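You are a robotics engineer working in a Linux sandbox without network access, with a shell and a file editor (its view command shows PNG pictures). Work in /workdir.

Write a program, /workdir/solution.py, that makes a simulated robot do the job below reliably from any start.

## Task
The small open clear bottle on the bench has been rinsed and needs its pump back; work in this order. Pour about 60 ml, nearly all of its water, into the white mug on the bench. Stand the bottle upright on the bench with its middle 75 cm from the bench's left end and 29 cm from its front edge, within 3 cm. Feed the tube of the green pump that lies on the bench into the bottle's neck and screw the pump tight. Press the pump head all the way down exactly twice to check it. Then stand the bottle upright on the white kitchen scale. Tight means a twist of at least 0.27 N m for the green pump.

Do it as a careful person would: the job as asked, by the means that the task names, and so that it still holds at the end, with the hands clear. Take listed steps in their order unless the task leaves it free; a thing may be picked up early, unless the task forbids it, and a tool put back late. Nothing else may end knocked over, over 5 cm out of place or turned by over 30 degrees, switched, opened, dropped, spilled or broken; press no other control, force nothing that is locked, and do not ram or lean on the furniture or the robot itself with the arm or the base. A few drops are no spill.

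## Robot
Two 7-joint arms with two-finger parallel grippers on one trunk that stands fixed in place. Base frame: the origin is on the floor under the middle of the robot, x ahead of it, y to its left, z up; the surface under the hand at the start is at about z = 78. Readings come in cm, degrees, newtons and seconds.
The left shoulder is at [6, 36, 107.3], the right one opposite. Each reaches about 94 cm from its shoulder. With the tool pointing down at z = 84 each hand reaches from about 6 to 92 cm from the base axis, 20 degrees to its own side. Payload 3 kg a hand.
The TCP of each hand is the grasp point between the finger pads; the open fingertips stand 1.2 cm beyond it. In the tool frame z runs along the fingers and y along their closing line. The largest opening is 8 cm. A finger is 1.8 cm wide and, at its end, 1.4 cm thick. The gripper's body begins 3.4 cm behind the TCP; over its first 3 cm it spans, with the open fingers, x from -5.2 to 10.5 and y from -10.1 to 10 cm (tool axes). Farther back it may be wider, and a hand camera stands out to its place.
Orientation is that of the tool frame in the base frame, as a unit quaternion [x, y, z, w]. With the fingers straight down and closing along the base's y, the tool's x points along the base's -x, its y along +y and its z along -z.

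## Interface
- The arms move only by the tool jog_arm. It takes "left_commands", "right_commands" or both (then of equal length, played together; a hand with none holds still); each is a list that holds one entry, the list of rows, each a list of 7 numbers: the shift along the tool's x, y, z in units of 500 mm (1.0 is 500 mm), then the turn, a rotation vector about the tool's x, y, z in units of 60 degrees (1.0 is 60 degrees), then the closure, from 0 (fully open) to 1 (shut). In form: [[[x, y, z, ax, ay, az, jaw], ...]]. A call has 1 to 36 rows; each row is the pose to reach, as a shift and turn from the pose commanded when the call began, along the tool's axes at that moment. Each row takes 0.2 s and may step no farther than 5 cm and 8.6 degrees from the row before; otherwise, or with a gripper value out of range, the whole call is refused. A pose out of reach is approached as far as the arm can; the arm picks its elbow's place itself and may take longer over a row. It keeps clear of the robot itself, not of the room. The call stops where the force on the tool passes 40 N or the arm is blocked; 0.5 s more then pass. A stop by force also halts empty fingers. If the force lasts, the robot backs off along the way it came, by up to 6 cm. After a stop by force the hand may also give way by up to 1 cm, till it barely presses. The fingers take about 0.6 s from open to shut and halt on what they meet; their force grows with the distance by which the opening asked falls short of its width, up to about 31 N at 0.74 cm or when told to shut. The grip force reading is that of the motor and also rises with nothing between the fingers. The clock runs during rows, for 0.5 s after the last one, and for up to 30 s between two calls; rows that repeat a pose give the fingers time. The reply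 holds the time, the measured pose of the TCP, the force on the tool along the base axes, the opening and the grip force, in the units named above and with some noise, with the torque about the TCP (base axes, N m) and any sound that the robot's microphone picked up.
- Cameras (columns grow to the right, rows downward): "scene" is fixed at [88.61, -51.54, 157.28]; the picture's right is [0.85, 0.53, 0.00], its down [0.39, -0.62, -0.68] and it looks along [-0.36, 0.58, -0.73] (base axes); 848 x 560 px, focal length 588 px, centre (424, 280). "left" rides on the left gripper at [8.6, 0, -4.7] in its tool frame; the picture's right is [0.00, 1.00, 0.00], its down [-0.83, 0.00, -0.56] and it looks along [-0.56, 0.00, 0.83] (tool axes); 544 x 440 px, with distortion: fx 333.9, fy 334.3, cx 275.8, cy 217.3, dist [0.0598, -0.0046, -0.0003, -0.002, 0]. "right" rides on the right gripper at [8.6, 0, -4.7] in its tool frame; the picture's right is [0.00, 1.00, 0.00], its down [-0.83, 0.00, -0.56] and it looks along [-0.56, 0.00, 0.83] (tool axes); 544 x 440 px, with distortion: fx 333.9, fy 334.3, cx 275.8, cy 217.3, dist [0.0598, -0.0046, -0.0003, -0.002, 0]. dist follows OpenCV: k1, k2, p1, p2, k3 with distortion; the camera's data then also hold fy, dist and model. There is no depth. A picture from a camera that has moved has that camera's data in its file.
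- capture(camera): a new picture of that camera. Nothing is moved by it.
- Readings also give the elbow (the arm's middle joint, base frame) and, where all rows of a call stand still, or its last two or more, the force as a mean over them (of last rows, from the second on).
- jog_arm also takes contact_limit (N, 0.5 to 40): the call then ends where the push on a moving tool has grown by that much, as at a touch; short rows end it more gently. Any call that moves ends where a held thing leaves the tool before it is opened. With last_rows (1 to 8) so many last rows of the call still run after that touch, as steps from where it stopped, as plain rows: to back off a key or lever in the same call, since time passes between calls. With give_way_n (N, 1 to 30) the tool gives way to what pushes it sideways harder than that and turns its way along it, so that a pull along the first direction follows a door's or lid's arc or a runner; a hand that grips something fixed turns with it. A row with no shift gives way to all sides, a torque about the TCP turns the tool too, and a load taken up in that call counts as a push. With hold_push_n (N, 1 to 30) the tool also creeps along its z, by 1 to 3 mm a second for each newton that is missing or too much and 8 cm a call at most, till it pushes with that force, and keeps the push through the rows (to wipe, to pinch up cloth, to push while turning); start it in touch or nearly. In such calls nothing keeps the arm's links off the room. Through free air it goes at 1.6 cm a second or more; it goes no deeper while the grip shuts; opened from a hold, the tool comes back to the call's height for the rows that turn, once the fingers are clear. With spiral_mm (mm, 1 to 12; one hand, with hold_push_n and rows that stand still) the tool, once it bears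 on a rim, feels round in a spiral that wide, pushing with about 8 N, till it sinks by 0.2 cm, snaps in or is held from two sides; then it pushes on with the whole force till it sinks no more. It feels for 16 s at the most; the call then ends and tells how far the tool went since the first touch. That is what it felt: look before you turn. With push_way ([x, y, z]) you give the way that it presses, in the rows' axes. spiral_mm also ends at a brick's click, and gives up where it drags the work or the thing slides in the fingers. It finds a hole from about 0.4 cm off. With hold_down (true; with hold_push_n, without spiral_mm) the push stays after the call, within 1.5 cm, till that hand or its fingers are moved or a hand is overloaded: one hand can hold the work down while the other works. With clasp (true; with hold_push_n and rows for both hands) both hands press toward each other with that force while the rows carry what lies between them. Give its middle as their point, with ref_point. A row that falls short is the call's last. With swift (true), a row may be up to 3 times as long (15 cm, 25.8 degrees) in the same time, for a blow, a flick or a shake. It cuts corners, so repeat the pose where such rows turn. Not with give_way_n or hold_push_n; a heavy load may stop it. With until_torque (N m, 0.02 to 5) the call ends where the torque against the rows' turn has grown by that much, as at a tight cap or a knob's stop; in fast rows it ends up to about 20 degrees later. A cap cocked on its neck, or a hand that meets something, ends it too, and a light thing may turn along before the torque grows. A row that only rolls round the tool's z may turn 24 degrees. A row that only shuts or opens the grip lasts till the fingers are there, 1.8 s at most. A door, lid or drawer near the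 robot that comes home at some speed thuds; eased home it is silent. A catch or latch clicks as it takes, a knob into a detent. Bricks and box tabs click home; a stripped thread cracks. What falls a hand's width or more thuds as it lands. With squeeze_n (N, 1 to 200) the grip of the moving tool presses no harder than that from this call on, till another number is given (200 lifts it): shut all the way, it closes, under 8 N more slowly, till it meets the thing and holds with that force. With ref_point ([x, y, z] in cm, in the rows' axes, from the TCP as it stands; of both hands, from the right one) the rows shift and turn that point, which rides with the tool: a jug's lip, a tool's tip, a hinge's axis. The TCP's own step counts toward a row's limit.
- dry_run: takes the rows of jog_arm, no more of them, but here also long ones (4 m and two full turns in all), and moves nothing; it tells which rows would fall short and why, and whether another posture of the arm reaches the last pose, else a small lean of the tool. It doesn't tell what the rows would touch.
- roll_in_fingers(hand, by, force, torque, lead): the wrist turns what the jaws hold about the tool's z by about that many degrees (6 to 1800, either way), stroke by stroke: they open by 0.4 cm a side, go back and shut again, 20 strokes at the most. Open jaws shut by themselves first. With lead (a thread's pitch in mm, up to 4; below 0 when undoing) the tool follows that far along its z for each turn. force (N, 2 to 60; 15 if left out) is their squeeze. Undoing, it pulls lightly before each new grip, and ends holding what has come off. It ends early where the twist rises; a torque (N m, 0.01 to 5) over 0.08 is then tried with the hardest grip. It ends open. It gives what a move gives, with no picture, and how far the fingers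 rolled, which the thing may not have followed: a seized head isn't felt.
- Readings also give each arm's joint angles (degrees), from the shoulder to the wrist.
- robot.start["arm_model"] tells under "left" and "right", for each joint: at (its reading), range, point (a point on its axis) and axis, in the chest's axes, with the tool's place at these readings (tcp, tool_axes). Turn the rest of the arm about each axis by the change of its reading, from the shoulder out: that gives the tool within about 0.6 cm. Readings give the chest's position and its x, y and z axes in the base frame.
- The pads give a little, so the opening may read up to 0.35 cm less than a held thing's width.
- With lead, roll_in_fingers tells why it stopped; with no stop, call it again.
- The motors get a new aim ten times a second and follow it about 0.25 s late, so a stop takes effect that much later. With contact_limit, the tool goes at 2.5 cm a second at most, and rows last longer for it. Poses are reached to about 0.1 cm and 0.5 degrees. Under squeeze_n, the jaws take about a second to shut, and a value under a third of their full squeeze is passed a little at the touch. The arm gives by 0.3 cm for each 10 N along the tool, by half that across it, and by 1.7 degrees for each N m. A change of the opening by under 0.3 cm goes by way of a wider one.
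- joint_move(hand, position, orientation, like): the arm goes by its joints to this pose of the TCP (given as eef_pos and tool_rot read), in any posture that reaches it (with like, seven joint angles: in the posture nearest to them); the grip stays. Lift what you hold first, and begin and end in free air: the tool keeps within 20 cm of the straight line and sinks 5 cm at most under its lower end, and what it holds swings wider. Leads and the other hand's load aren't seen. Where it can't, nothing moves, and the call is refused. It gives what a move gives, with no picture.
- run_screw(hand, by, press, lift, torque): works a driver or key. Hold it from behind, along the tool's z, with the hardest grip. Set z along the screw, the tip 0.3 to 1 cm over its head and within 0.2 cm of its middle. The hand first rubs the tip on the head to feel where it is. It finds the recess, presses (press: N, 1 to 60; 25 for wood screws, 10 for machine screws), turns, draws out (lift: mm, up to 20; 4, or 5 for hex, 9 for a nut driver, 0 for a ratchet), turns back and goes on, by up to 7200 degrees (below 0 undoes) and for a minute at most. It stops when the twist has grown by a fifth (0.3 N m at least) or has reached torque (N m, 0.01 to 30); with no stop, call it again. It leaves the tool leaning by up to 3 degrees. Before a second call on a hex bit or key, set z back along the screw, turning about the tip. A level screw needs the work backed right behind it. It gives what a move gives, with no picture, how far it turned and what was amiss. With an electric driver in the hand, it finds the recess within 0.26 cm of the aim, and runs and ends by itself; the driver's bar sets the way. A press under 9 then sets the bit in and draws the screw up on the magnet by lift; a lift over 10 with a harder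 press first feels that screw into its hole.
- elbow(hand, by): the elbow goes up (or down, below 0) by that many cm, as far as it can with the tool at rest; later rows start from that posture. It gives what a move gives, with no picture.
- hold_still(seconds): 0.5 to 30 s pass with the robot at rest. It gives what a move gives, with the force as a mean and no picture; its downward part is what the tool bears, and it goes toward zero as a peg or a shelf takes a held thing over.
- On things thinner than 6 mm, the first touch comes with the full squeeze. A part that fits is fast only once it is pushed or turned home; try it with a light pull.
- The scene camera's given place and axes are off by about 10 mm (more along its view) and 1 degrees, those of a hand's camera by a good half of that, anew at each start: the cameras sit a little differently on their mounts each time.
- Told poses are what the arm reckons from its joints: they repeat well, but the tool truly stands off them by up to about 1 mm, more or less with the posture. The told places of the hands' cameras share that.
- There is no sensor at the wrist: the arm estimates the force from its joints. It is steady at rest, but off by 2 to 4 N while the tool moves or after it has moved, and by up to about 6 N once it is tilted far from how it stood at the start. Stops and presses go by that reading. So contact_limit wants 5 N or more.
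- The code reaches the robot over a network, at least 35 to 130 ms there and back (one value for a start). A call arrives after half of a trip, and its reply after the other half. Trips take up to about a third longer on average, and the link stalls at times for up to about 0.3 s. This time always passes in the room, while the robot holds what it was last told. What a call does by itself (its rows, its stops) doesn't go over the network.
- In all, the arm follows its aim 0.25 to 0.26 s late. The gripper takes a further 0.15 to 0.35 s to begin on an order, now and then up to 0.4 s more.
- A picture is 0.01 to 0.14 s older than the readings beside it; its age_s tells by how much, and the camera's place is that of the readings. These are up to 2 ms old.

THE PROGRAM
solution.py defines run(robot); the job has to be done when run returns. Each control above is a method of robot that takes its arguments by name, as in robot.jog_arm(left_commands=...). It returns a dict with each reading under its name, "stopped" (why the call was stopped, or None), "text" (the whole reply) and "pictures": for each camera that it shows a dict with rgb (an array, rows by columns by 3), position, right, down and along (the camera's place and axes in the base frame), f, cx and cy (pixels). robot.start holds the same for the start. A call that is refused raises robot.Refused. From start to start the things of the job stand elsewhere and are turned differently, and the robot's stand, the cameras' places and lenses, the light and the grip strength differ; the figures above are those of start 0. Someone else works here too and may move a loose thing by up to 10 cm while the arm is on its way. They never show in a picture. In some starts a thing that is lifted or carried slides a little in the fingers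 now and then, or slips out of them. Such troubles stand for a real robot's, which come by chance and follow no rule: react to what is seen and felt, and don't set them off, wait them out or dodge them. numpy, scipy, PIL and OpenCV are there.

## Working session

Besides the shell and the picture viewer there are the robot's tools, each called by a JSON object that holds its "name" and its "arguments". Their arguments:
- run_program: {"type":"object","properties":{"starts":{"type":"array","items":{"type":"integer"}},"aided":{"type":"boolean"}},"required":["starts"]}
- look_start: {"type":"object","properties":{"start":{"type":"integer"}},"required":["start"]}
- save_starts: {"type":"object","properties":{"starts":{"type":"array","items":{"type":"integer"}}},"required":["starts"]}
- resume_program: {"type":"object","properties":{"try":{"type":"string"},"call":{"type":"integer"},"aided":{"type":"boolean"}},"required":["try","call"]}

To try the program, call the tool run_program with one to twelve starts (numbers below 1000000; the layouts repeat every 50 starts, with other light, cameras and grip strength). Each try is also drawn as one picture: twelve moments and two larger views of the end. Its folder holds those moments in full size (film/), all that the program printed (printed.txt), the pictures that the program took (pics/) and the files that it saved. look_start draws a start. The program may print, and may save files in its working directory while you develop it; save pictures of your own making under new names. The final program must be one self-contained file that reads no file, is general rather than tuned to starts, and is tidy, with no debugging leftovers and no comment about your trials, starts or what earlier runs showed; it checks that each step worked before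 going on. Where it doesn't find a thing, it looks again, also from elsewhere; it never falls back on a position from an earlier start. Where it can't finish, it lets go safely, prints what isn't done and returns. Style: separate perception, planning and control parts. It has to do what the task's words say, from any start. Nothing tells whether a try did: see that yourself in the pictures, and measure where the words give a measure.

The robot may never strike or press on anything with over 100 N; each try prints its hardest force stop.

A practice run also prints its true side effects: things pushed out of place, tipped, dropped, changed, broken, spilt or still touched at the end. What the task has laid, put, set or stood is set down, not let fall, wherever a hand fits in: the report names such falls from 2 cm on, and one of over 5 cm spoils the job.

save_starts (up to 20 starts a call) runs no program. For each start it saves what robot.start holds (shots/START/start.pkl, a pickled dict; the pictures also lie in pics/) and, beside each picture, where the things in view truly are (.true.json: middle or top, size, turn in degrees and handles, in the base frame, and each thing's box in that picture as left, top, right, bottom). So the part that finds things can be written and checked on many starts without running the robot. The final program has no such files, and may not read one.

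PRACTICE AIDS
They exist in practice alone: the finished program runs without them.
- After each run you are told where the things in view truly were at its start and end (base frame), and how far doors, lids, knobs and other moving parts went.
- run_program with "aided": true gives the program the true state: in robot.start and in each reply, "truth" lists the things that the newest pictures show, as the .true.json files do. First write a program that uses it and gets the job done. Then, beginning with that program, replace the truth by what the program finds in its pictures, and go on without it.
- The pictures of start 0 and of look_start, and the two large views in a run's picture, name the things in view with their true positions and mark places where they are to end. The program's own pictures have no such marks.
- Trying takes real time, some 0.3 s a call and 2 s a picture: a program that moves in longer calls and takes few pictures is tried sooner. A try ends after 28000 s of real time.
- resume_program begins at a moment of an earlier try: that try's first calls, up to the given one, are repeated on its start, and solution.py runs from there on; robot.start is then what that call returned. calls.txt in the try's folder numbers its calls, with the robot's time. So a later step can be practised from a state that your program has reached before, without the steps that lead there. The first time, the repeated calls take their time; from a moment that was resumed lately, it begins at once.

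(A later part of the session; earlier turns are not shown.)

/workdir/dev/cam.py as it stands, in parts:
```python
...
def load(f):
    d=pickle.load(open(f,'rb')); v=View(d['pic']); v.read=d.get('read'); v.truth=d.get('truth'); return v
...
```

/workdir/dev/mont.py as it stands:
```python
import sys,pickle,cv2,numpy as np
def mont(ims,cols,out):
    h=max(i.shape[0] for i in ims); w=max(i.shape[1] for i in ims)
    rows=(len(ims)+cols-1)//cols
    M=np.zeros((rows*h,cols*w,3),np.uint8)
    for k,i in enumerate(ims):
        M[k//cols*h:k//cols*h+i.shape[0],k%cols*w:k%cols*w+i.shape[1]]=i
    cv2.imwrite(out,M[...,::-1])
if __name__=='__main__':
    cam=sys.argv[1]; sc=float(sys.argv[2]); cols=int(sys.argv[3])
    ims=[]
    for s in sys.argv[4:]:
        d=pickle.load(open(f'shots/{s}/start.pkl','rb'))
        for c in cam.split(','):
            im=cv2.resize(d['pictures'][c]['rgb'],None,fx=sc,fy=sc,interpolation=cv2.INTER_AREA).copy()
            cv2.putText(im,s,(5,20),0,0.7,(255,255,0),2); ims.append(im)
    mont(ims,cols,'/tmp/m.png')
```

```bash
cd /workdir; cat dev/parts/c_things.py
```

```text
def hide_fingers(view, tool, opening):
    tcp, axes = tool
    for side in (1, -1):
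        tip = box((-0.95, 0.95), side * (opening / 2 + np.array([-0.02, 1.5])), (-0.6, 1.25))
        root = box((-1.2, 1.2), side * (opening / 2 + np.array([0.7, 3.2])), (-2.4,))
        view.hide(tcp + np.vstack([tip, root]) @ axes.T)


def find_bench_corner(view):
    """Front left corner of the bench and the direction from its front edge inward, or None."""
    red, warmth = blur(np.log(view.rgb[..., 0] + 6), 0.7), blur(view.warmth, 1.0)

    def edge(points, inward):
        """A step up in red or in warmth across each line of points, with wood behind it."""
        inner, outer = view.project(points + 0.4 * inward), view.project(points - 0.4 * inward)
        rise = np.maximum(sample(red, inner) - sample(red, outer), 2 * (sample(warmth, inner) - sample(warmth, outer)))
        wood = np.min([view.read(warmth, points + d * inward) for d in (0.8, 2.5, 5)], 0) > view.wood - 0.1
        return seen_mean(np.tanh(rise / 0.25) * wood, sample(view.free, inner) * sample(view.free, outer),
                         0.6 * points.shape[1])

    below = at_height(view.origin, BENCH_Z)

    def front(lines):
        inward = heading(lines[:, 1])[:, None]
        along = np.cross(Z, inward) * np.linspace(-25, 20, 46)[:, None]
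        return edge(below + lines[:, :1, None] * X + along, inward)

    (ahead, angle), front_fit = search(front, [-10, 0], [25, 6], [0.2, 0.5])
    start, inward = below + ahead * X, heading(angle)
    leftward = np.cross(Z, inward)
    (aside,), end_fit = search(
        lambda offsets: edge(start + offsets[:, :, None] * leftward + np.arange(1.0, 21)[:, None] * inward, -leftward),
        [20], [30], [0.2])
    return (start + aside * leftward, angle) if min(front_fit, end_fit) > 0.65 else None


BOTTLE_PROFILE = np.array([(0.4, 2.45, 1.9), (2.5, 2.45, 1.9), (4.6, 2.45, 1.9), (6.7, 2.45, 1.9), (8.8, 2.45, 1.9),
                           (9.5, 2.25, 1.8), (11.1, 1.25, 1.2), (11.6, 1.17, 1.17), (12.7, 1.17, 1.17)])
MOUTH_Z, MOUTH_RADIUS = 12.78, 1.15


def bottle_outline(eye, poses):
    """Segments along the outline of standing bottles (rows of x, y, yaw) as seen from eye, and which exist."""
    feet, major = places(poses), heading(poses[:, 2])
    frames = np.stack([major, np.cross(Z, major), np.broadcast_to(Z, major.shape)], 1)
    ex, ey, ez = np.einsum("nij,nj->in", frames, eye - feet)[..., None]
    share = np.array([0, 1, 1, 2, 2, 3]) / 3
    low, high = BOTTLE_PROFILE[:-1, None], BOTTLE_PROFILE[1:, None]
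    z, a, b = (low + (high - low) * share[:, None]).reshape(-1, 3).T
    dz, da, db = np.repeat((high - low)[:, 0], len(share), 0).T
    grazing = (a * b - (z - ez) * (da * b + a * db) / (2 * dz)) / (np.hypot(b * ex, a * ey) + 1e-6)
    segments, exists = [], []
    for side in (1, -1):
        angle = np.arctan2(a * ey, b * ex) + side * np.arccos(grazing.clip(-1, 1))
        points = np.stack([a * np.cos(angle), b * np.sin(angle), np.broadcast_to(z, angle.shape)], -1)
        segments.append(points.reshape(len(poses), -1, 2, 3))
        exists.append((np.abs(grazing) < 0.9).reshape(len(poses), -1, 2).all(-1))
    steep = np.hypot(ex, ey) < 0.45 * ez
    for shape, shows in ((ring(MOUTH_RADIUS, MOUTH_Z, 12), np.ones_like(steep)),
                         (ring(1, 8.8, 32) * [2.42, 1.87, 1], steep)):
        segments.append(np.broadcast_to(shape, (len(poses),) + shape.shape))
        exists.append(np.repeat(shows, len(shape), 1))
    return feet[:, None, None] + np.concatenate(segments, 1) @ frames[:, None], np.concatenate(exists, 1)


def fit_bottle(view, near, reach):
    """A standing bottle's (x, y, yaw) by its outline, and how well that fits."""
    def fit(spread):
        def score(poses):
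            segments, exists = bottle_outline(view.origin, poses)
            values, seen = view.follows(segments, spread * view.pixels_per_cm(at_height(near, 85)))
            return seen_mean(values, seen * exists, 0.85 * exists.sum(1))
        return score

    pose, _ = search(fit(0.2), [near[0], near[1], 0], [reach, reach, 60], [0.3, 0.3, 60])
    pose, _ = refine(fit(0.12), pose, [0.15, 0.15, 30], 2)
    return refine(fit(0.04), pose, [0.08, 0.08, 10], 2)


def find_bottle(view, near, reach, allowed):
    """The bottle from above: a greyish patch on the wood with the bottle's outline, and the fit."""
    size = view.pixels_per_cm(at_height(near, 83))
    patch = blur(view.neutral, 0.7 * size) - 1.5 * blur(view.neutral, 3.5 * size)
    patch -= 1.5 * np.maximum(blur(view.light, 0.5 * size) - view.wood_light, 0)

    def grey(xy):
        axis = places(xy)[:, None] + np.array([1.0, 3, 5, 7])[:, None] * Z
        return np.where(allowed(xy), seen_mean(view.read(patch, axis), view.read(view.free, axis), 4), -np.inf)

    fits = [fit_bottle(view, xy, 1.5) for xy in peaks(grey, near, reach, 0.7, 5, 4)]
    return max(((pose, fit + grey(pose[None])[0]) for pose, fit in fits), key=lambda f: f[1], default=(None, 0))


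def find_mouth(view, expected, axes, span):
    """Middle of the bottle's mouth from close by, searched within span along the bottle's axes, and the fit."""
    eye = bearing((view.origin - expected) @ axes)
    shape = np.concatenate([ring(MOUTH_RADIUS, 0, 48), ring(1.05, 0.02, 16, eye - 100, eye + 100),
                            ring(1.06, -1.53, 8, eye + 135, eye + 225), ring(1.29, -1.32, 12, eye - 70, eye + 70)])

    def fit(sigma):
        return lambda shifts: seen_mean(*view.follows(expected + (shifts[:, None, None] + shape) @ axes.T, sigma), 60)

    shift, _ = search(fit(4), [0, 0, 0], span, [0.08, 0.08, 0.08])
    shift, _ = refine(fit(2), shift, [0.06, 0.04, 0.04], 2)
    shift, quality = refine(fit(1), shift, [0.03, 0.02, 0.02], 3)
    return expected + axes @ shift, quality


MUG_RADIUS, MUG_TOP = 3.9, 87.5


def find_mug(view, near, reach, allowed, share=0.85):
    """Middle of the mug's rim, a thin white ring of which at least that share is in sight, and the fit."""
    edges = np.concatenate([ring(MUG_RADIUS, 0, 24), ring(MUG_RADIUS - 0.42, 0, 24)])
    spokes = heading(np.arange(0, 360, 15.0))
    size = view.pixels_per_cm(at_height(near, MUG_TOP))

    def fit(spread):
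        def score(xy):
            middles = places(xy, MUG_TOP)[:, None]
            inner, top, outer = (view.project(middles + (MUG_RADIUS + d) * spokes) for d in (-0.9, -0.2, 0.5))
            ridge = sample(view.light, top) - (sample(view.light, inner) + sample(view.light, outer)) / 2
            white = seen_mean(np.clip(ridge / 0.3, -1, 1), sample(view.free, top), share * len(spokes))
            round_ = seen_mean(*view.follows(middles[:, None] + edges, spread * size), share * len(edges))
            return np.where(allowed(xy), (round_ + white) / 2, -np.inf)
        return score

    fits = [refine(fit(0.06), xy, [0.2, 0.2], 3) for xy in peaks(fit(0.25), near, reach, 0.4, 5, 3)]
    return max(fits, key=lambda f: f[1], default=(None, 0))


SCALE_HALF, SCALE_TOP = np.array([11.0, 8.5, 0]), 79.8


def find_scale(view, near, reach, share=0.85):
    """The white scale's (x, y, yaw), with yaw pointing away from its keys, and the fit."""
    along = np.linspace(-0.8, 0.8, 9)
    border = np.array([(s, t, 0) for s in (1, -1) for t in along] + [(t, s, 0) for s in (1, -1) for t in along])
    outward = np.where(np.abs(border) == 1, border, 0)

    def laid(poses, shape):
        x = heading(poses[:, 2])[:, None]
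        return places(poses, SCALE_TOP)[:, None] + shape[:, :1] * x + shape[:, 1:2] * np.cross(Z, x)

    def fit(margin):
        def score(poses):
            inner, outer = (view.project(laid(poses, border * SCALE_HALF + d * outward)) for d in (-margin, margin))
            step = np.tanh((sample(view.light, inner) - sample(view.light, outer)) / 0.3)
            return seen_mean(step * np.minimum(4 * sample(view.neutral, inner) + 0.3, 1),
                             sample(view.free, inner) * sample(view.free, outer), share * len(border))
        return score

    pose, _ = search(fit(1.5), [near[0], near[1], 0], [reach, reach, 90], [1.5, 1.5, 10])
    pose, _ = refine(fit(0.8), pose, [1, 1, 5], 2)
    pose, quality = refine(fit(0.3), pose, [0.3, 0.3, 1.5], 2)
    keys = box(np.arange(-9.5, -6.9, 0.3), np.arange(-6.5, 6.6, 0.3), (0,))
    dark = (view.light - blur(view.light, 8) < -0.3) * view.free
    here, opposite = (view.read(dark, laid(pose[None], end * keys)).sum() for end in (1, -1))
    return pose + [0, 0, 180 * (opposite > here)], quality


def disc(radius, z, x=0.0):
    return radius * heading(np.arange(0, 360, 15.0)) + [x, 0, z]


COLLAR_RADIUS, HEAD_TOP, TUBE_TIP, STROKE = 1.39, 3.88, -11.8, 1.1


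def pump_parts(pressed):
    """Convex parts (corners, green or not) of the pump: origin in the collar, z toward the head, x along the spout."""
    sunk = pressed * Z
    return [(np.vstack([disc(COLLAR_RADIUS, -0.73), disc(COLLAR_RADIUS, 0.62), disc(1.27, 0.73)]), True),
            (np.vstack([disc(0.89, 0.73), disc(0.89, 0.92)]), False),
            (np.vstack([disc(0.3, 0.92), disc(0.3, 2.36) - sunk]), False),
            (np.vstack([disc(0.6, 2.36), disc(0.6, 3.3)]) - sunk, True),
            (np.vstack([disc(0.8, 3.25), disc(0.95, 3.52), disc(0.77, HEAD_TOP),
                        disc(0.38, 3.27, 2.6), disc(0.38, 3.6, 2.6)]) - sunk, True)]


def fit_pump(view, pose_of, starts, steps, pressed=0.0):
    """Fits the pump's green silhouette; pose_of turns parameters into (origin, axes). Gives them and the overlap."""
    parts, steps = pump_parts(pressed), np.array(steps)
    origin, axes = pose_of(starts[0])
    uv = view.project(origin + box((-3.6, 3.6), (-3.6, 3.6), (-2, 5)) @ axes.T)
    u0, v0 = np.maximum(uv.min(0), 0).astype(int)
    u1, v1 = np.maximum(uv.max(0), 0).astype(int)
    free = view.free[v0:v1, u0:u1]
    green = np.clip((view.green[v0:v1, u0:u1] - 0.22) / 0.3, 0, 1) * free
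    if green.sum() < 20:
        return np.array(starts[0], float), 0.0

    def overlap(parameters):
        origin, axes = pose_of(parameters)
        eye = (view.origin - origin) @ axes[:, 2]
        drawn = np.zeros(free.shape, np.uint8)
        for corners, is_green in sorted(parts, key=lambda part: -abs(part[0][:, 2].mean() - eye)):
            outline = np.round((view.project(origin + corners @ axes.T) - [u0, v0]) * 16).astype(np.int32)
            cv2.fillConvexPoly(drawn, cv2.convexHull(outline), 255 * is_green, cv2.LINE_AA, 4)
        drawn = drawn * free / 255
        both = (drawn * green).sum()
        return float(both / (drawn.sum() + green.sum() - both))

    best = np.array(max(starts, key=overlap), float)
    simplex = np.vstack([np.zeros(len(best)), np.eye(len(best))])
    for scale in (1.0, 0.4):
        result = minimize(lambda move: -overlap(best + move * steps), simplex[0], method="Nelder-Mead",
                          options={"initial_simplex": scale * simplex, "xatol": 0.02, "fatol": 1e-4, "maxfev": 250})
        best = best + result.x * steps
    return best, -result.fun


def lying_pump(parameters):
    """Pose of a pump on the bench from (x, y, direction of the head, roll of the spout from straight up)."""
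    x, y, yaw, roll = parameters
    spout = turn(heading(yaw), roll) @ Z
    return np.array([x, y, BENCH_Z + 1.4]), np.column_stack([spout, np.cross(heading(yaw), spout), heading(yaw)])


def standing_pump(parameters):
    """Pose of an upright pump from (x, y, z of the collar, direction of the spout)."""
    return np.array(parameters[:3]), turn(Z, parameters[3])


def green_patches(view, near, reach, z):
    """Middles, taken to be at height z, of the strongly green patches that are about as large as the pump."""
    green = (view.green > 0.4) & (view.free > 0)
    gap = int(1.8 * view.pixels_per_cm(at_height(near, z))) + 1
    count, labels = cv2.connectedComponents(cv2.dilate(green.astype(np.uint8), np.ones((gap, gap), np.uint8)))
    for label in range(1, count):
        rows, columns = np.nonzero((labels == label) & green)
        if len(rows) >= 25:
            spots = view.on_level(np.c_[columns, rows], z)
            if apart(spots.mean(0), near) < reach and 0.8 < np.linalg.norm(spots.std(0)) < 4.5:
                yield spots.mean(0)


def find_pump(view, near, reach):
    """Parameters of the pump lying on the bench, and the fit."""
    fits = [fit_pump(view, lying_pump, [(*(middle - 1.3 * heading(yaw))[:2], yaw, roll)
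                                        for yaw in range(0, 360, 15) for roll in (-112, 112)], [0.4, 0.4, 10, 20])
            for middle in green_patches(view, near, reach, BENCH_Z + 1.4)]
    return max(fits, key=lambda f: f[1], default=(None, 0))


def find_fitted_pump(view, near, reach):
    """Parameters of the pump upright on its bottle, with the collar at about near's height, and the fit."""
    def pose_of(parameters):
        return standing_pump((*parameters[:2], near[2], parameters[2]))

    fits = [fit_pump(view, pose_of, [(*(middle - 0.4 * heading(yaw))[:2], yaw) for yaw in range(0, 360, 30)],
                     [0.4, 0.4, 20]) for middle in green_patches(view, near, reach, near[2] + 1.6)]
    return max(fits, key=lambda f: f[1], default=(None, 0))


def held_pump(parameters):
    """Pose of the pump in the tool's axes from (x, z of the collar, pitch of its axis, roll of the spout)."""
    x, z, pitch, roll = parameters
    return np.array([x, 0, z]), hand_frame(0, pitch).T @ turn(Z, roll)


def find_held_pump(view, tool, expected):
    """Parameters of the pump between the fingers, and the fit."""
    def pose_of(parameters):
        origin, axes = held_pump(parameters)
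        return tool[0] + tool[1] @ origin, tool[1] @ axes

    starts = [expected + np.array([x, z, 0, roll]) for x in (0, -0.6) for z in (0, 0.5) for roll in range(0, 360, 30)]
    return fit_pump(view, pose_of, starts, [0.2, 0.15, 3, 10])
```

```bash
cd /workdir; cat dev/parts/d_plan.py; cat dev/base.py; cat dev/lib.py
```

```text
SIDES = {"left": 1, "right": -1}
CAMERA = np.array([8.6, 0, -4.7])
PAD_MIDDLE = 0.3
PUMP_PITCH = 14
THREAD_LEAD, THREAD_DEPTH, SEATED = 0.33, 0.5, -0.4

Grip = namedtuple("Grip", "yaw pitch height lead")
Solid = namedtuple("Solid", "middle yaw half radius top")


def filled(xs, ys, zs, step=1.5):
    return box(*(np.linspace(low, high, int((high - low) / step) + 2) for low, high in (xs, ys, zs)))


HAND_POINTS = np.vstack([
    filled((-1, 1), (-5.4, 5.4), (-3.4, 1.2)), filled((-2.3, 2.3), (-10.1, 10.1), (-6, -3.4)),
    filled((-3.2, 3.2), (-10.1, 10.1), (-10, -6)), filled((-5.2, -2), (-2.3, 2.3), (-8, -3.4)),
    filled((7, 10.5), (-1.5, 1.5), (-7, -3.4)), *(disc(5.5, z) for z in range(-26, -10, 3))])


def clearance(poses, solids):
    """Least distance of the hand, at any of these poses, from upright solids with rounded footprints."""
    points = np.vstack([tcp + HAND_POINTS @ axes.T for tcp, axes in poses])
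    least = np.inf
    for solid in solids:
        local = ((points - at_height(solid.middle, 0)) @ turn(Z, solid.yaw))[:, :2]
        aside = np.linalg.norm(np.maximum(np.abs(local) - solid.half, 0), axis=1) - solid.radius
        above = points[:, 2] - solid.top
        outside = np.hypot(np.maximum(aside, 0), np.maximum(above, 0))
        least = min(least, (outside + np.minimum(np.maximum(aside, above), 0)).min())
    return least


def mug_solids(mug):
    """The mug, and the ring that its handle may be anywhere in."""
    return [Solid(mug, 0, 0, MUG_RADIUS, MUG_TOP), Solid(mug, 0, 0, 7.8, MUG_TOP - 1)]


def scale_solid(scale):
    return Solid(scale, scale[2], SCALE_HALF[:2], 0, SCALE_TOP + 0.4)


def pump_solid(pump):
    return Solid(at_height(pump, 0) - 4 * heading(pump[2]), pump[2], np.array([6.5, 0]), 2.5, BENCH_Z + 3)


def bottle_solid(bottle):
    return Solid(bottle, 0, 0, 2.5, BENCH_Z + MOUTH_Z)


def shoulder(side):
    return np.array([6.0, 36.0 * SIDES[side], 107.3])


def seen_from_shoulder(side, place):
    return bearing(at_height(place, 0) - shoulder(side))


def goal_on_bench(corner, inward):
    return corner + 29 * heading(inward) - 75 * heading(inward + 90)


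def camera_pose(eye, yaw, pitch):
    """Tool pose that puts the hand's camera at eye; it looks straight down at a pitch of 56."""
    axes = hand_frame(yaw, pitch)
    return np.asarray(eye, float) - axes @ CAMERA, axes


def park_pose(side):
    return np.array([50.0, 42.0 * SIDES[side], 118.0]), hand_frame(180, 90)


def corner_poses():
    return [camera_pose(eye, 180, 58) for eye in ((45, 45, 130), (45, 60, 132), (35, 50, 136), (55, 32, 132))]


def survey_poses(side, goal):
    """Places to look over the work from, the likeliest first."""
    offsets = {"left": ((-5, 14, 74), (-2, 12, 92), (-8, 2, 62), (-2, 26, 80)),
               "right": ((-5, -20, 78), (-2, -16, 94), (-8, -6, 62), (-2, -32, 80))}[side]
    return [camera_pose(at_height(goal, 128) + (x, y, 0), 180, pitch) for x, y, pitch in offsets]


def pour_grips(side, place):
    """Backhand grips, which leave the wrist room to tip the bottle."""
    sign = SIDES[side]
    return [Grip(seen_from_shoulder(side, place) + sign * (58 + more), 8, 6.5, sign)
            for more in (0, 10, -10, 20, -20, 30, 40)]


def hold_grips():
    """Low, level grips of the left hand, which leave the right one room at the neck."""
    return [Grip(yaw, 0, 6.2, -1) for yaw in (-60, -50, -70, -42, -80, -90)]


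def grip_pose(foot, grip, back=0.0, up=0.0):
    return foot + (grip.height + up) * Z - (PAD_MIDDLE + back) * heading(grip.yaw), hand_frame(grip.yaw, grip.pitch)


def grip_approach(foot, grip):
    """Poses from looking down on the bottle, by way of looking at its side, to the grip."""
    between = grip_pose(foot, grip, 12, 9)[0], hand_frame(grip.yaw + 12 * grip.lead, 30)
    return [camera_pose(foot + 30 * Z, grip.yaw + 35 * grip.lead, 56), between,
            grip_pose(foot, grip, 9, 1.5), grip_pose(foot, grip)]


def carried_to(foot, grip, mouth):
    """Tool pose that has the held bottle, with its mouth there in the tool's axes, upright on foot."""
    axes = hand_frame(grip.yaw, grip.pitch)
    return foot + MOUTH_Z * Z - axes @ mouth, axes


POUR_STYLES = ((40, 56, 64), (34, 58, 70), (28, 62, 76), (48, 62, 76), (20, 65, 80))


def pour_pose(side, grip, mouth, mug, style, tilt):
    """Tool pose with the bottle tipped by tilt and its lip over the mug; the hand stays above the handle."""
    sign, (outward, spin, last_spin) = SIDES[side], style
    upright = hand_frame(0, grip.pitch)
    axes = turn(Y, tilt) @ turn(Z, sign * np.interp(tilt, (85, 115), (spin, last_spin))) @ upright
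    axes = turn(Z, seen_from_shoulder(side, mug) + sign * outward - bearing(axes[:, 2])) @ axes
    along = axes @ upright.T @ Z
    height = np.interp(tilt, (30, 50, 70, 90, 115), (12.5, 10, 7, 4.8, 3)) + 0.08 * (spin - 56)
    lip = at_height(mug, MUG_TOP + height) - 1.3 * unit(along * (1, 1, 0))
    return lip - MOUTH_RADIUS * unit(along * along[2] - Z) - axes @ mouth, axes


def mug_lookout(side, grip, mouth, mug, style):
    """A pose on the way to pouring from which the mug shows beside the held bottle."""
    tcp, axes = pour_pose(side, grip, mouth, mug, style, 30)
    return tcp - 11 * unit(axes[:, 2] * (1, 1, 0)) + 3 * Z, axes


def pump_approach(pump):
    """Poses from looking down on the lying pump to gripping its collar, the camera on the head's side."""
    collar, axes = lying_pump(pump)[0], hand_frame(pump[2], 90 + PUMP_PITCH)
    at = collar + 0.25 * Z
    return [camera_pose(collar + 30 * Z + 8 * heading(pump[2]), pump[2], 74),
            (at + 13 * Z + 3 * heading(pump[2]), axes), (at + 4 * Z, axes), (at, axes)]


def pump_upright(collar, yaw, held):
    """Tool pose that has the held pump upright with its collar there."""
    axes = hand_frame(yaw, held[2])
    return collar - axes @ held_pump(held)[0], axes


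def swung(pose, pivot, degrees, drop):
    """The pose turned about the upright through pivot, and lowered."""
    rotation = turn(Z, degrees)
    return pivot + rotation @ (pose[0] - pivot) - drop * Z, rotation @ pose[1]


def interpolated(start, poses, step, angle):
    """Poses along straight lines through the given ones, no farther apart than step and angle."""
    dense = []
    for (p0, r0), (p1, r1) in zip([start] + list(poses), poses):
        rotation = Rotation.from_matrix(r0.T @ r1).as_rotvec()
        count = int(np.ceil(max(np.linalg.norm(p1 - p0) / step, np.degrees(np.linalg.norm(rotation)) / angle, 1)))
        dense += [(p0 + (p1 - p0) * share, r0 @ Rotation.from_rotvec(rotation * share).as_matrix())
                  for share in np.arange(1, count + 1) / count]
    return dense


def angle_between(a, b):
    return float(np.degrees(Rotation.from_matrix(a.T @ b).magnitude()))
import numpy as np, cv2, time, pickle, json
from scipy.spatial.transform import Rotation as Rot
np.set_printoptions(precision=2,suppress=True,linewidth=200)
def unit(v): v=np.asarray(v,float); return v/np.linalg.norm(v)
def rot(axis,deg):
    x,y,z=axis; a=np.radians(deg); K=np.array([[0,-z,y],[z,0,-x],[-y,x,0]])
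    return np.eye(3)+np.sin(a)*K+(1-np.cos(a))*K@K
X,Y,Z=np.eye(3)
def side_frame(yaw,pitch):
    y,p=np.radians([yaw,pitch]); z=np.array([np.cos(y)*np.cos(p),np.sin(y)*np.cos(p),-np.sin(p)])
    x=np.array([np.cos(y)*np.sin(p),np.sin(y)*np.sin(p),np.cos(p)])
    return np.column_stack([x,np.cross(z,x),z])
def down_frame(yaw): return side_frame(yaw+180,90)
CAM=np.array([8.6,0,-4.7]); CAMDIR=unit([-.56,0,.83])
def look_pose(target,R,dist):
    return np.array(target,float)-R@(CAM+dist*CAMDIR)
class Bot:
    def __init__(s,robot):
        s.r=robot; s.last=robot.start; s.jaw={'left':0.,'right':0.}; s.n=0; s.truth={}
        s.note(robot.start)
    def note(s,r):
        if 'left_eef_pos' in r: s.last=r
        t=r.get('truth')
        if t:
            if isinstance(t,dict): t=t.get('things',[])
            for x in t: s.truth[x['name']]=x
        return r
    def pose(s,h):
        return np.array(s.last[h+'_eef_pos']),Rot.from_quat(s.last[h+'_tool_rot']).as_matrix()
    def rows(s,h,poses,jaw):
        p0,R0=s.pose(h)
        return [[*(R0.T@(p-p0)/50),*(np.degrees(Rot.from_matrix(R0.T@R).as_rotvec())/60),jaw] for p,R in poses]
    def jog(s,h,rows,**k):
        rows=[[float(v) for v in r] for r in rows]
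        r=s.note(s.r.jog_arm(**{h+'_commands':[rows]},**k))
        if r.get('stopped'): print('STOP',h,r['stopped'])
        return r
    def path(s,h,poses,jaw=None,**k):
        if jaw is not None: s.jaw[h]=jaw
        for i in range(0,len(poses),36):
            r=s.jog(h,s.rows(h,poses[i:i+36],s.jaw[h]),**k)
            if r.get('stopped'): break
        return r
    def move(s,h,p,R=None,jaw=None,step=3.,turn=6.,**k):
        p0,R0=s.pose(h); p=np.array(p,float)
        if R is None: R=R0
        rv=Rot.from_matrix(R0.T@R).as_rotvec()
        n=int(max(1,np.ceil(np.linalg.norm(p-p0)/step),np.ceil(np.degrees(np.linalg.norm(rv))/turn)))
        r=s.path(h,[(p0+(p-p0)*i/n,R0@Rot.from_rotvec(rv*i/n).as_matrix()) for i in range(1,n+1)],jaw,**k)
        p1,R1=s.pose(h)
        print(f'move {h} t={r["t"]:.1f} at',p1,'err',p1-p,'%.1f'%np.degrees(Rot.from_matrix(R1.T@R).magnitude()),'q',s.last[h+'_joint angles'],'F',s.last[h+'_contact_force'])
        return r
    def grip(s,h,jaw,n=1,**k):
        s.jaw[h]=jaw; r=s.jog(h,[[0,0,0,0,0,0,jaw]]*n,**k)
        print('grip',h,r[h+'_opening'],r[h+'_finger_force'],r[h+'_contact_force'],r[h+'_ft_torque']); return r
    def cap(s,c,name=None):
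        r=s.note(s.r.capture(camera=c)); p=r['pictures'][c]
        if name:
            pickle.dump(dict(pic=p,read={k:v for k,v in s.last.items() if k not in('pictures','text')},truth=dict(s.truth)),open(name+'.pkl','wb'))
        return p
import sys,pickle,glob,os,time
sys.path.insert(0,'/workdir/dev')
from mont import mont
for _f in sorted(glob.glob('/workdir/dev/parts/*.py')): exec(compile(open(_f).read(),_f,'exec'))
np.set_printoptions(precision=2,suppress=True,linewidth=200)
def raw(d,n):
    r=pickle.load(open(f'{d}/{n}.pkl','rb')); rd=r['read']; p=r['pic']
    h='left' if np.linalg.norm(p['position']-np.array(rd['left_eef_pos']))<11 else 'right'
    R=Rotation.from_quat(rd[h+'_tool_rot']).as_matrix()
    return p,h,(np.array(p['position'])-R@[8.56,0,-4.67],R),rd[h+'_opening'],r['truth']
_M={}
def mounts(d):
    if d not in _M:
        f=d+'/mounts.pk'
        if not os.path.exists(f):
            S={'left':[],'right':[]}
            for g in sorted(glob.glob(d+'/*.pkl')):
                try: p,h,pose,op,_=raw(d,os.path.basename(g)[:-4])
                except Exception: continue
                if op>7.8 and 'fy' in p: S[h].append((p,pose,op))
            pickle.dump({h:find_mount(S[h][:4])[0] for h in S if S[h]},open(f,'wb'))
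        _M[d]=pickle.load(open(f,'rb'))
    return _M[d]
def view(d,n,md=None):
    p,h,pose,op,T=raw(d,n); v=View(p,mounts(md or d)[h]); v.tool=pose; v.truth=T; v.hand=h; v.opening=op; return v
def canvas(v,sc=1,box=None,gamma=.7):
    u0,v0,u1,v1=box or (0,0,v.rgb.shape[1],v.rgb.shape[0])
    M=np.array([[sc,0,(.5-u0)*sc-.5],[0,sc,(.5-v0)*sc-.5]])
    im=cv2.warpAffine((255*(v.rgb/255)**gamma).astype(np.uint8),M,(int((u1-u0)*sc),int((v1-v0)*sc)),flags=cv2.INTER_CUBIC)
    def draw(P,col=(255,0,0),r=1):
        for u in v.project(np.asarray(P).reshape(-1,3)):
            q=M@[u[0],u[1],1]
            if abs(q).max()<5000: cv2.circle(im,(int(round(q[0])),int(round(q[1]))),r,col,-1)
    return im,draw
def label(im,t): cv2.putText(im,t,(4,18),0,.55,(255,255,0),2); return im
R9=sorted(glob.glob('/workdir/runs/009*'))
import json
def layout(s):
    T={}
    for f in glob.glob(f'/workdir/shots/{int(s)%50}/pics/*.true.json'):
        for t in json.load(open(f))['things']: T[t['name']]=t
    return T
def shot(s,c): return pickle.load(open(f'/workdir/shots/{s}/start.pkl','rb'))['pictures'][c]
def view(d,n,md=None,wood=None):
    p,h,pose,op,T=raw(d,n); v=View(p,mounts(md or d)[h],wood); v.tool=pose; v.truth=T; v.hand=h; v.opening=op; hide_fingers(v,pose,op); return v
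```

```bash
cd /workdir; cat dev/e7.py; echo ------; cat dev/e5.py; ls runs; ls runs/009_start51
```

```text
def bearing(h,p):
    return np.degrees(np.arctan2(p[1]-(36 if h=='left' else -36),p[0]-6))
def tr(b,n):
    t=b.truth[n]; print('  TRUE',n,t['centre'],t['yaw'],t['tilt'])
def campose(c,yaw,pitch):
    R=side_frame(yaw,pitch); return np.array(c,float)-R@CAM,R
def run(robot):
    b=Bot(robot); T=b.truth
    b.move('left',*campose([45,45,130],180,58),step=4.5,turn=8); b.cap('left','corner')
    b.move('left',*campose([56,16,128],180,72),step=4.5,turn=8)
    b.move('right',*campose([56,-20,128],180,72),step=4.5,turn=8); b.cap('left','sl'); b.cap('right','sr')
    bot=np.array(T['clear bottle']['centre']); mug=np.array(T['mug']['centre'][:2]); tr(b,'clear bottle'); tr(b,'mug')
    h='left' if np.hypot(*(mug-[6,36]))<np.hypot(*(mug-[6,-36])) else 'right'; o='left' if h=='right' else 'right'
    s=1 if h=='left' else -1; P=8
    b.move(o,[50,-s*42,118],down_frame(0),step=4.5,turn=8)
    gy=bearing(h,bot)+s*58; R=side_frame(gy,P); d=unit(R[:,2]*[1,1,0])
    b.move(h,*campose([*bot[:2],108],gy+s*35,56),step=4.5,turn=8); b.cap(h,'top'); tr(b,'clear bottle')
    bot=np.array(T['clear bottle']['centre']); g=np.r_[bot[:2],84.5]
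    b.move(h,g-12*d+[0,0,9],side_frame(gy+s*12,30),step=4.5,turn=8)
    b.move(h,g-9*d+[0,0,1.5],R,step=4.5,turn=8); b.cap(h,'side'); tr(b,'clear bottle')
    bot=np.array(T['clear bottle']['centre']); g=np.r_[bot[:2],84.5]
    b.move(h,g-.3*d,R,step=2); b.cap(h,'at'); tr(b,'clear bottle')
    b.grip(h,1,squeeze_n=25)
    b.move(h,g+[0,0,11],R); b.cap(h,'lifted');tr(b,'clear bottle')
    u=np.array([np.cos(np.radians(P)),0,-np.sin(np.radians(P))]); be=bearing(h,mug)
    def pose(th,back,z):
        R=rot(Z,be-s*56)@rot(Y,th)@rot(Z,s*np.interp(th,[45,115],[55,73]))@side_frame(0,P)
        a=R@u; dn=unit(-Z+a*a[2]); hh=unit(a*[1,1,0])
        lip=np.r_[mug,z]-1.3*hh-back*unit(R[:,2]*[1,1,0])
        return lip-6.3*a-1.1*dn-.3*R[:,2],R
    b.move(h,*pose(35,6,102)); b.cap(h,'mug'); tr(b,'mug'); tr(b,'clear bottle')
    b.move(h,*pose(55,0,97)); b.cap(h,'mug2'); tr(b,'mug'); tr(b,'clear bottle')
------
def tr(b,*ns):
    for n in ns:
        t=b.truth.get(n,{}); print('  TRUE',n,{k:v for k,v in t.items() if k not in('name','size','box','moves','shut_open')})
def snd(r):
    return [l for l in r['text'].split('\n') if not l.startswith(('left','right','t:','chest'))]
def run(robot):
    b=Bot(robot); T=b.truth; h='right'; L='left'; b.jaw={h:1,L:1}; PP=14
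    bot=np.array([61.1,-4.9,78])
    for k in range(4):
        for yaw in (110,95,80,65,50):
            p,R=b.pose(h); a=R.T@Z
            rows=[[0,0,0,*(-a*5*i/60),1] for i in range(1,4)]
            rows=[[*(-a*.012*i/3/50),*r[3:]] for i,r in enumerate(rows,1)]
            r=b.jog(h,rows+[rows[-1]]*2); p,R=b.pose(h)
            b.cap(h,f'k{k}_{yaw}')
            print(k,yaw,'%.1f'%np.degrees(np.arctan2(R[1,2],R[0,2])),'pump',T['green pump']['yaw'],'bot',T.get('clear bottle',{}).get('yaw'),r['right_eef_pos'],'F',r['right_contact_force'],'T',r['right_ft_torque'],'LT',r['left_ft_torque'],r['right_opening'],r['left_opening'],snd(r))
        b.cap(L,f'k{k}'); tr(b,'green pump','clear bottle')
        p=b.pose(h)[0]
        b.grip(h,.5)
        b.move(h,np.r_[bot[:2],p[2]-.0],side_frame(125,PP),turn=8)
        b.grip(h,1)
003_start0
004_start0
005_start0
006_start0
007_start0
008_start0
009_start51
009_start52
009_start53
009_start54
009_start55
009_start56
009_start57
009_start58
009_start65
009_start71
009_start73
009_start77
at.pkl
calls.txt
corner.pkl
film
film.png
lifted.pkl
mounts.pk
mug.pkl
mug2.pkl
pics
printed.txt
side.pkl
sl.pkl
solution.py
sr.pkl
top.pkl
```

```bash
cd /workdir; cat dev/e6.py; echo -----; cat dev/e4.py; echo; python -c "
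import json
print(json.dumps(json.load(open('shots/0/pics/'+sorted(__import__('os').listdir('shots/0/pics'))[2])))[:1500])
"; ls shots/0/pics
```

```text
def tr(b,*ns):
    for n in ns:
        t=b.truth.get(n,{}); print('  TRUE',n,{k:v for k,v in t.items() if k not in('name','size','box','moves','shut_open')})
def snd(r):
    return [l for l in r['text'].split('\n') if not l.startswith(('left','right','t:','chest'))]
def run(robot):
    b=Bot(robot); T=b.truth; h='right'; L='left'; b.jaw={h:1,L:1}; PP=14
    bot=np.array([61.1,-4.9,78])
    for i in range(3):
        r=b.note(b.r.hold_still(seconds=1)); print('held',r['right_ft_torque'],r['left_ft_torque'])
    b.grip(h,.4)
    for i in range(3):
        r=b.note(b.r.hold_still(seconds=1)); print('free',r['right_ft_torque'],r['left_ft_torque'])
    p,R=b.pose(h); b.cap(L,'m0')
    b.move(h,p-unit(R[:,2]*[1,1,0])*6+[0,0,1],R); b.cap(h,'m1'); b.cap(L,'m2')
    b.move(h,bot+[0,-3,25],side_frame(90,50),jaw=1); b.cap(h,'m3')
    b.move(h,bot+[0,0,20],side_frame(90,90)); b.cap(h,'m4'); tr(b,'green pump','green pump head')
    b.move(h,bot+[0,0,18],side_frame(90,90))
    for i in range(14):
        r=b.jog(h,[[0,0,.2/50,0,0,0,1]]*3)
        if i%2: b.cap(h)
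        print(i,r['right_eef_pos'],r['right_contact_force'],r['left_contact_force'],T['green pump head']['now'],snd(r))
        if r['right_contact_force'][2]>30 or r['stopped']: break
    b.cap(L,'m5'); b.cap(h,'m6')
    b.move(h,bot+[0,0,19]); b.cap(h,'m7'); b.cap(L,'m8'); tr(b,'green pump','green pump head')
    r=b.move(h,bot+[0,0,15],step=.3,contact_limit=25); b.cap(h); print(snd(r),T['green pump head']['now'])
    b.move(h,bot+[0,0,24]);b.move(h,bot+[-8,-22,35])
    p,R=b.pose(L); b.move(L,p+[0,0,7]); b.cap(L,'n0')
    R=side_frame(-50,0); d=R[:,2]; tg=np.array([74.8,18,86.0])-.4*d
    b.move(L,tg+[0,0,4],R); b.cap(L,'n1')
    r=b.move(L,tg+[0,0,-1],R,step=.3,contact_limit=6)
    b.grip(L,0); b.move(L,b.pose(L)[0]-8*d+[0,0,1]); b.move(L,b.pose(L)[0]-3*d+[0,0,10]); b.cap(L,'n2'); b.cap('scene','n3')
-----
def tr(b,*ns):
    for n in ns:
        t=b.truth.get(n,{}); print('  TRUE',n,{k:v for k,v in t.items() if k not in('name','size','box','moves','shut_open')})
def snd(r):
    return [l for l in r['text'].split('\n') if not l.startswith(('left','right','t:','chest'))]
def run(robot):
    b=Bot(robot); T=b.truth; h='right'; L='left'; b.jaw={h:1,L:1}; PP=14
    bot=np.array([61.1,-4.9,78])
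    b.move(h,bot+[0,0,25.2],side_frame(70,PP)); b.cap(L,'e0')
    b.move(h,bot+[0,0,24.2]); b.cap(L,'e1')
    b.move(h,bot+[0,0,20],step=1,contact_limit=6); b.cap(L,'e2')
    b.move(h,bot+[0,0,16],side_frame(125,PP),step=1); b.cap(L,'e3'); tr(b,'green pump')
    r=b.move(h,bot+[0,0,11.5],side_frame(125,PP),step=.2,contact_limit=6); b.cap(L,'e4'); b.cap(h,'e5'); tr(b,'green pump','clear bottle'); print(snd(r))
    for k in range(9):
        z=b.pose(h)[0][2]
        for yaw in (100,75,50):
            p,R=b.pose(h); a=R.T@Z
            rows=[[0,0,0,*(-a*5*i/60),1] for i in range(1,6)]
            rows=[[*(-a*.02*i/5/50),*r[3:]] for i,r in enumerate(rows,1)]
            r=b.jog(h,rows)
            print(k,yaw,r['right_eef_pos'],'F',r['right_contact_force'],'T',r['right_ft_torque'],'LT',r['left_ft_torque'],r['right_opening'],snd(r))
        b.cap(L,f'k{k}'); tr(b,'green pump','clear bottle')
        p=b.pose(h)[0]
        b.grip(h,.5)
        b.move(h,np.r_[bot[:2],p[2]-.02],side_frame(125,PP),turn=8)
        b.grip(h,1)
        if k>=5: break

{"time_s": 0.0, "things": [{"name": "clear bottle", "centre": [55.2, 7.1, 84.4], "size": [4.9, 3.8, 12.8], "yaw": -89.0, "tilt": 0, "foot_top_z": [78.0, 90.8], "box": [113, 63, 184, 124]}, {"name": "mug", "centre": [87.0, -10.4, 82.7], "size": [11.6, 7.8, 9.5], "yaw": -81.0, "tilt": 0, "foot_top_z": [78.0, 87.5], "handles": [[87.8, -15.7, 83.5]], "box": [42, 253, 130, 331]}, {"name": "bench", "top": [83.0, -10.0, 78.0], "size": [154.0, 50.0], "yaw": -90.0, "box": [-12, -16, 560, 360]}, {"name": "green pump head", "centre": [51.0, -19.5, 79.2], "handles": [[50.3, -20.0, 79.4]], "moves": "slides", "axis": [1.0, 0.0, 0.0], "now": -0.0, "shut_open": [0.0, 1.1]}, {"name": "kitchen scale pan", "top": [74.8, 18.0, 79.8], "size": [14.6, 14.0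], "yaw": -90.0}, {"name": "kitchen scale tare button", "centre": [64.4, 12.5, 79.9], "handles": [[64.4, 12.5, 80.1]], "moves": "slides", "axis": [0.0, 0.0, -1.0], "now": -0.0, "shut_open": [0.0, 0.2], "box": [207, 149, 221, 162]}, {"name": "green pump", "centre": [59.5, -20.0, 79.4], "size": [2.9, 2.8, 12.9], "yaw": -90.0, "tilt": 90, "foot_top_z": [77.9, 81.0]}, {"name": "kitchen scale", "centre": [73.0, 18.0, 78.9], "size": [17.0, 22.0, 1.8], "yaw": -90.0, "tilt": 0, "foot_top_z": [78.0, 79.8], "box": [192, 137, 316, 263]}]}
000_left.json
000_left.png
000_left.true.json
000_right.json
000_right.png
000_right.true.json
000_scene.json
000_scene.png
000_scene.true.json
```

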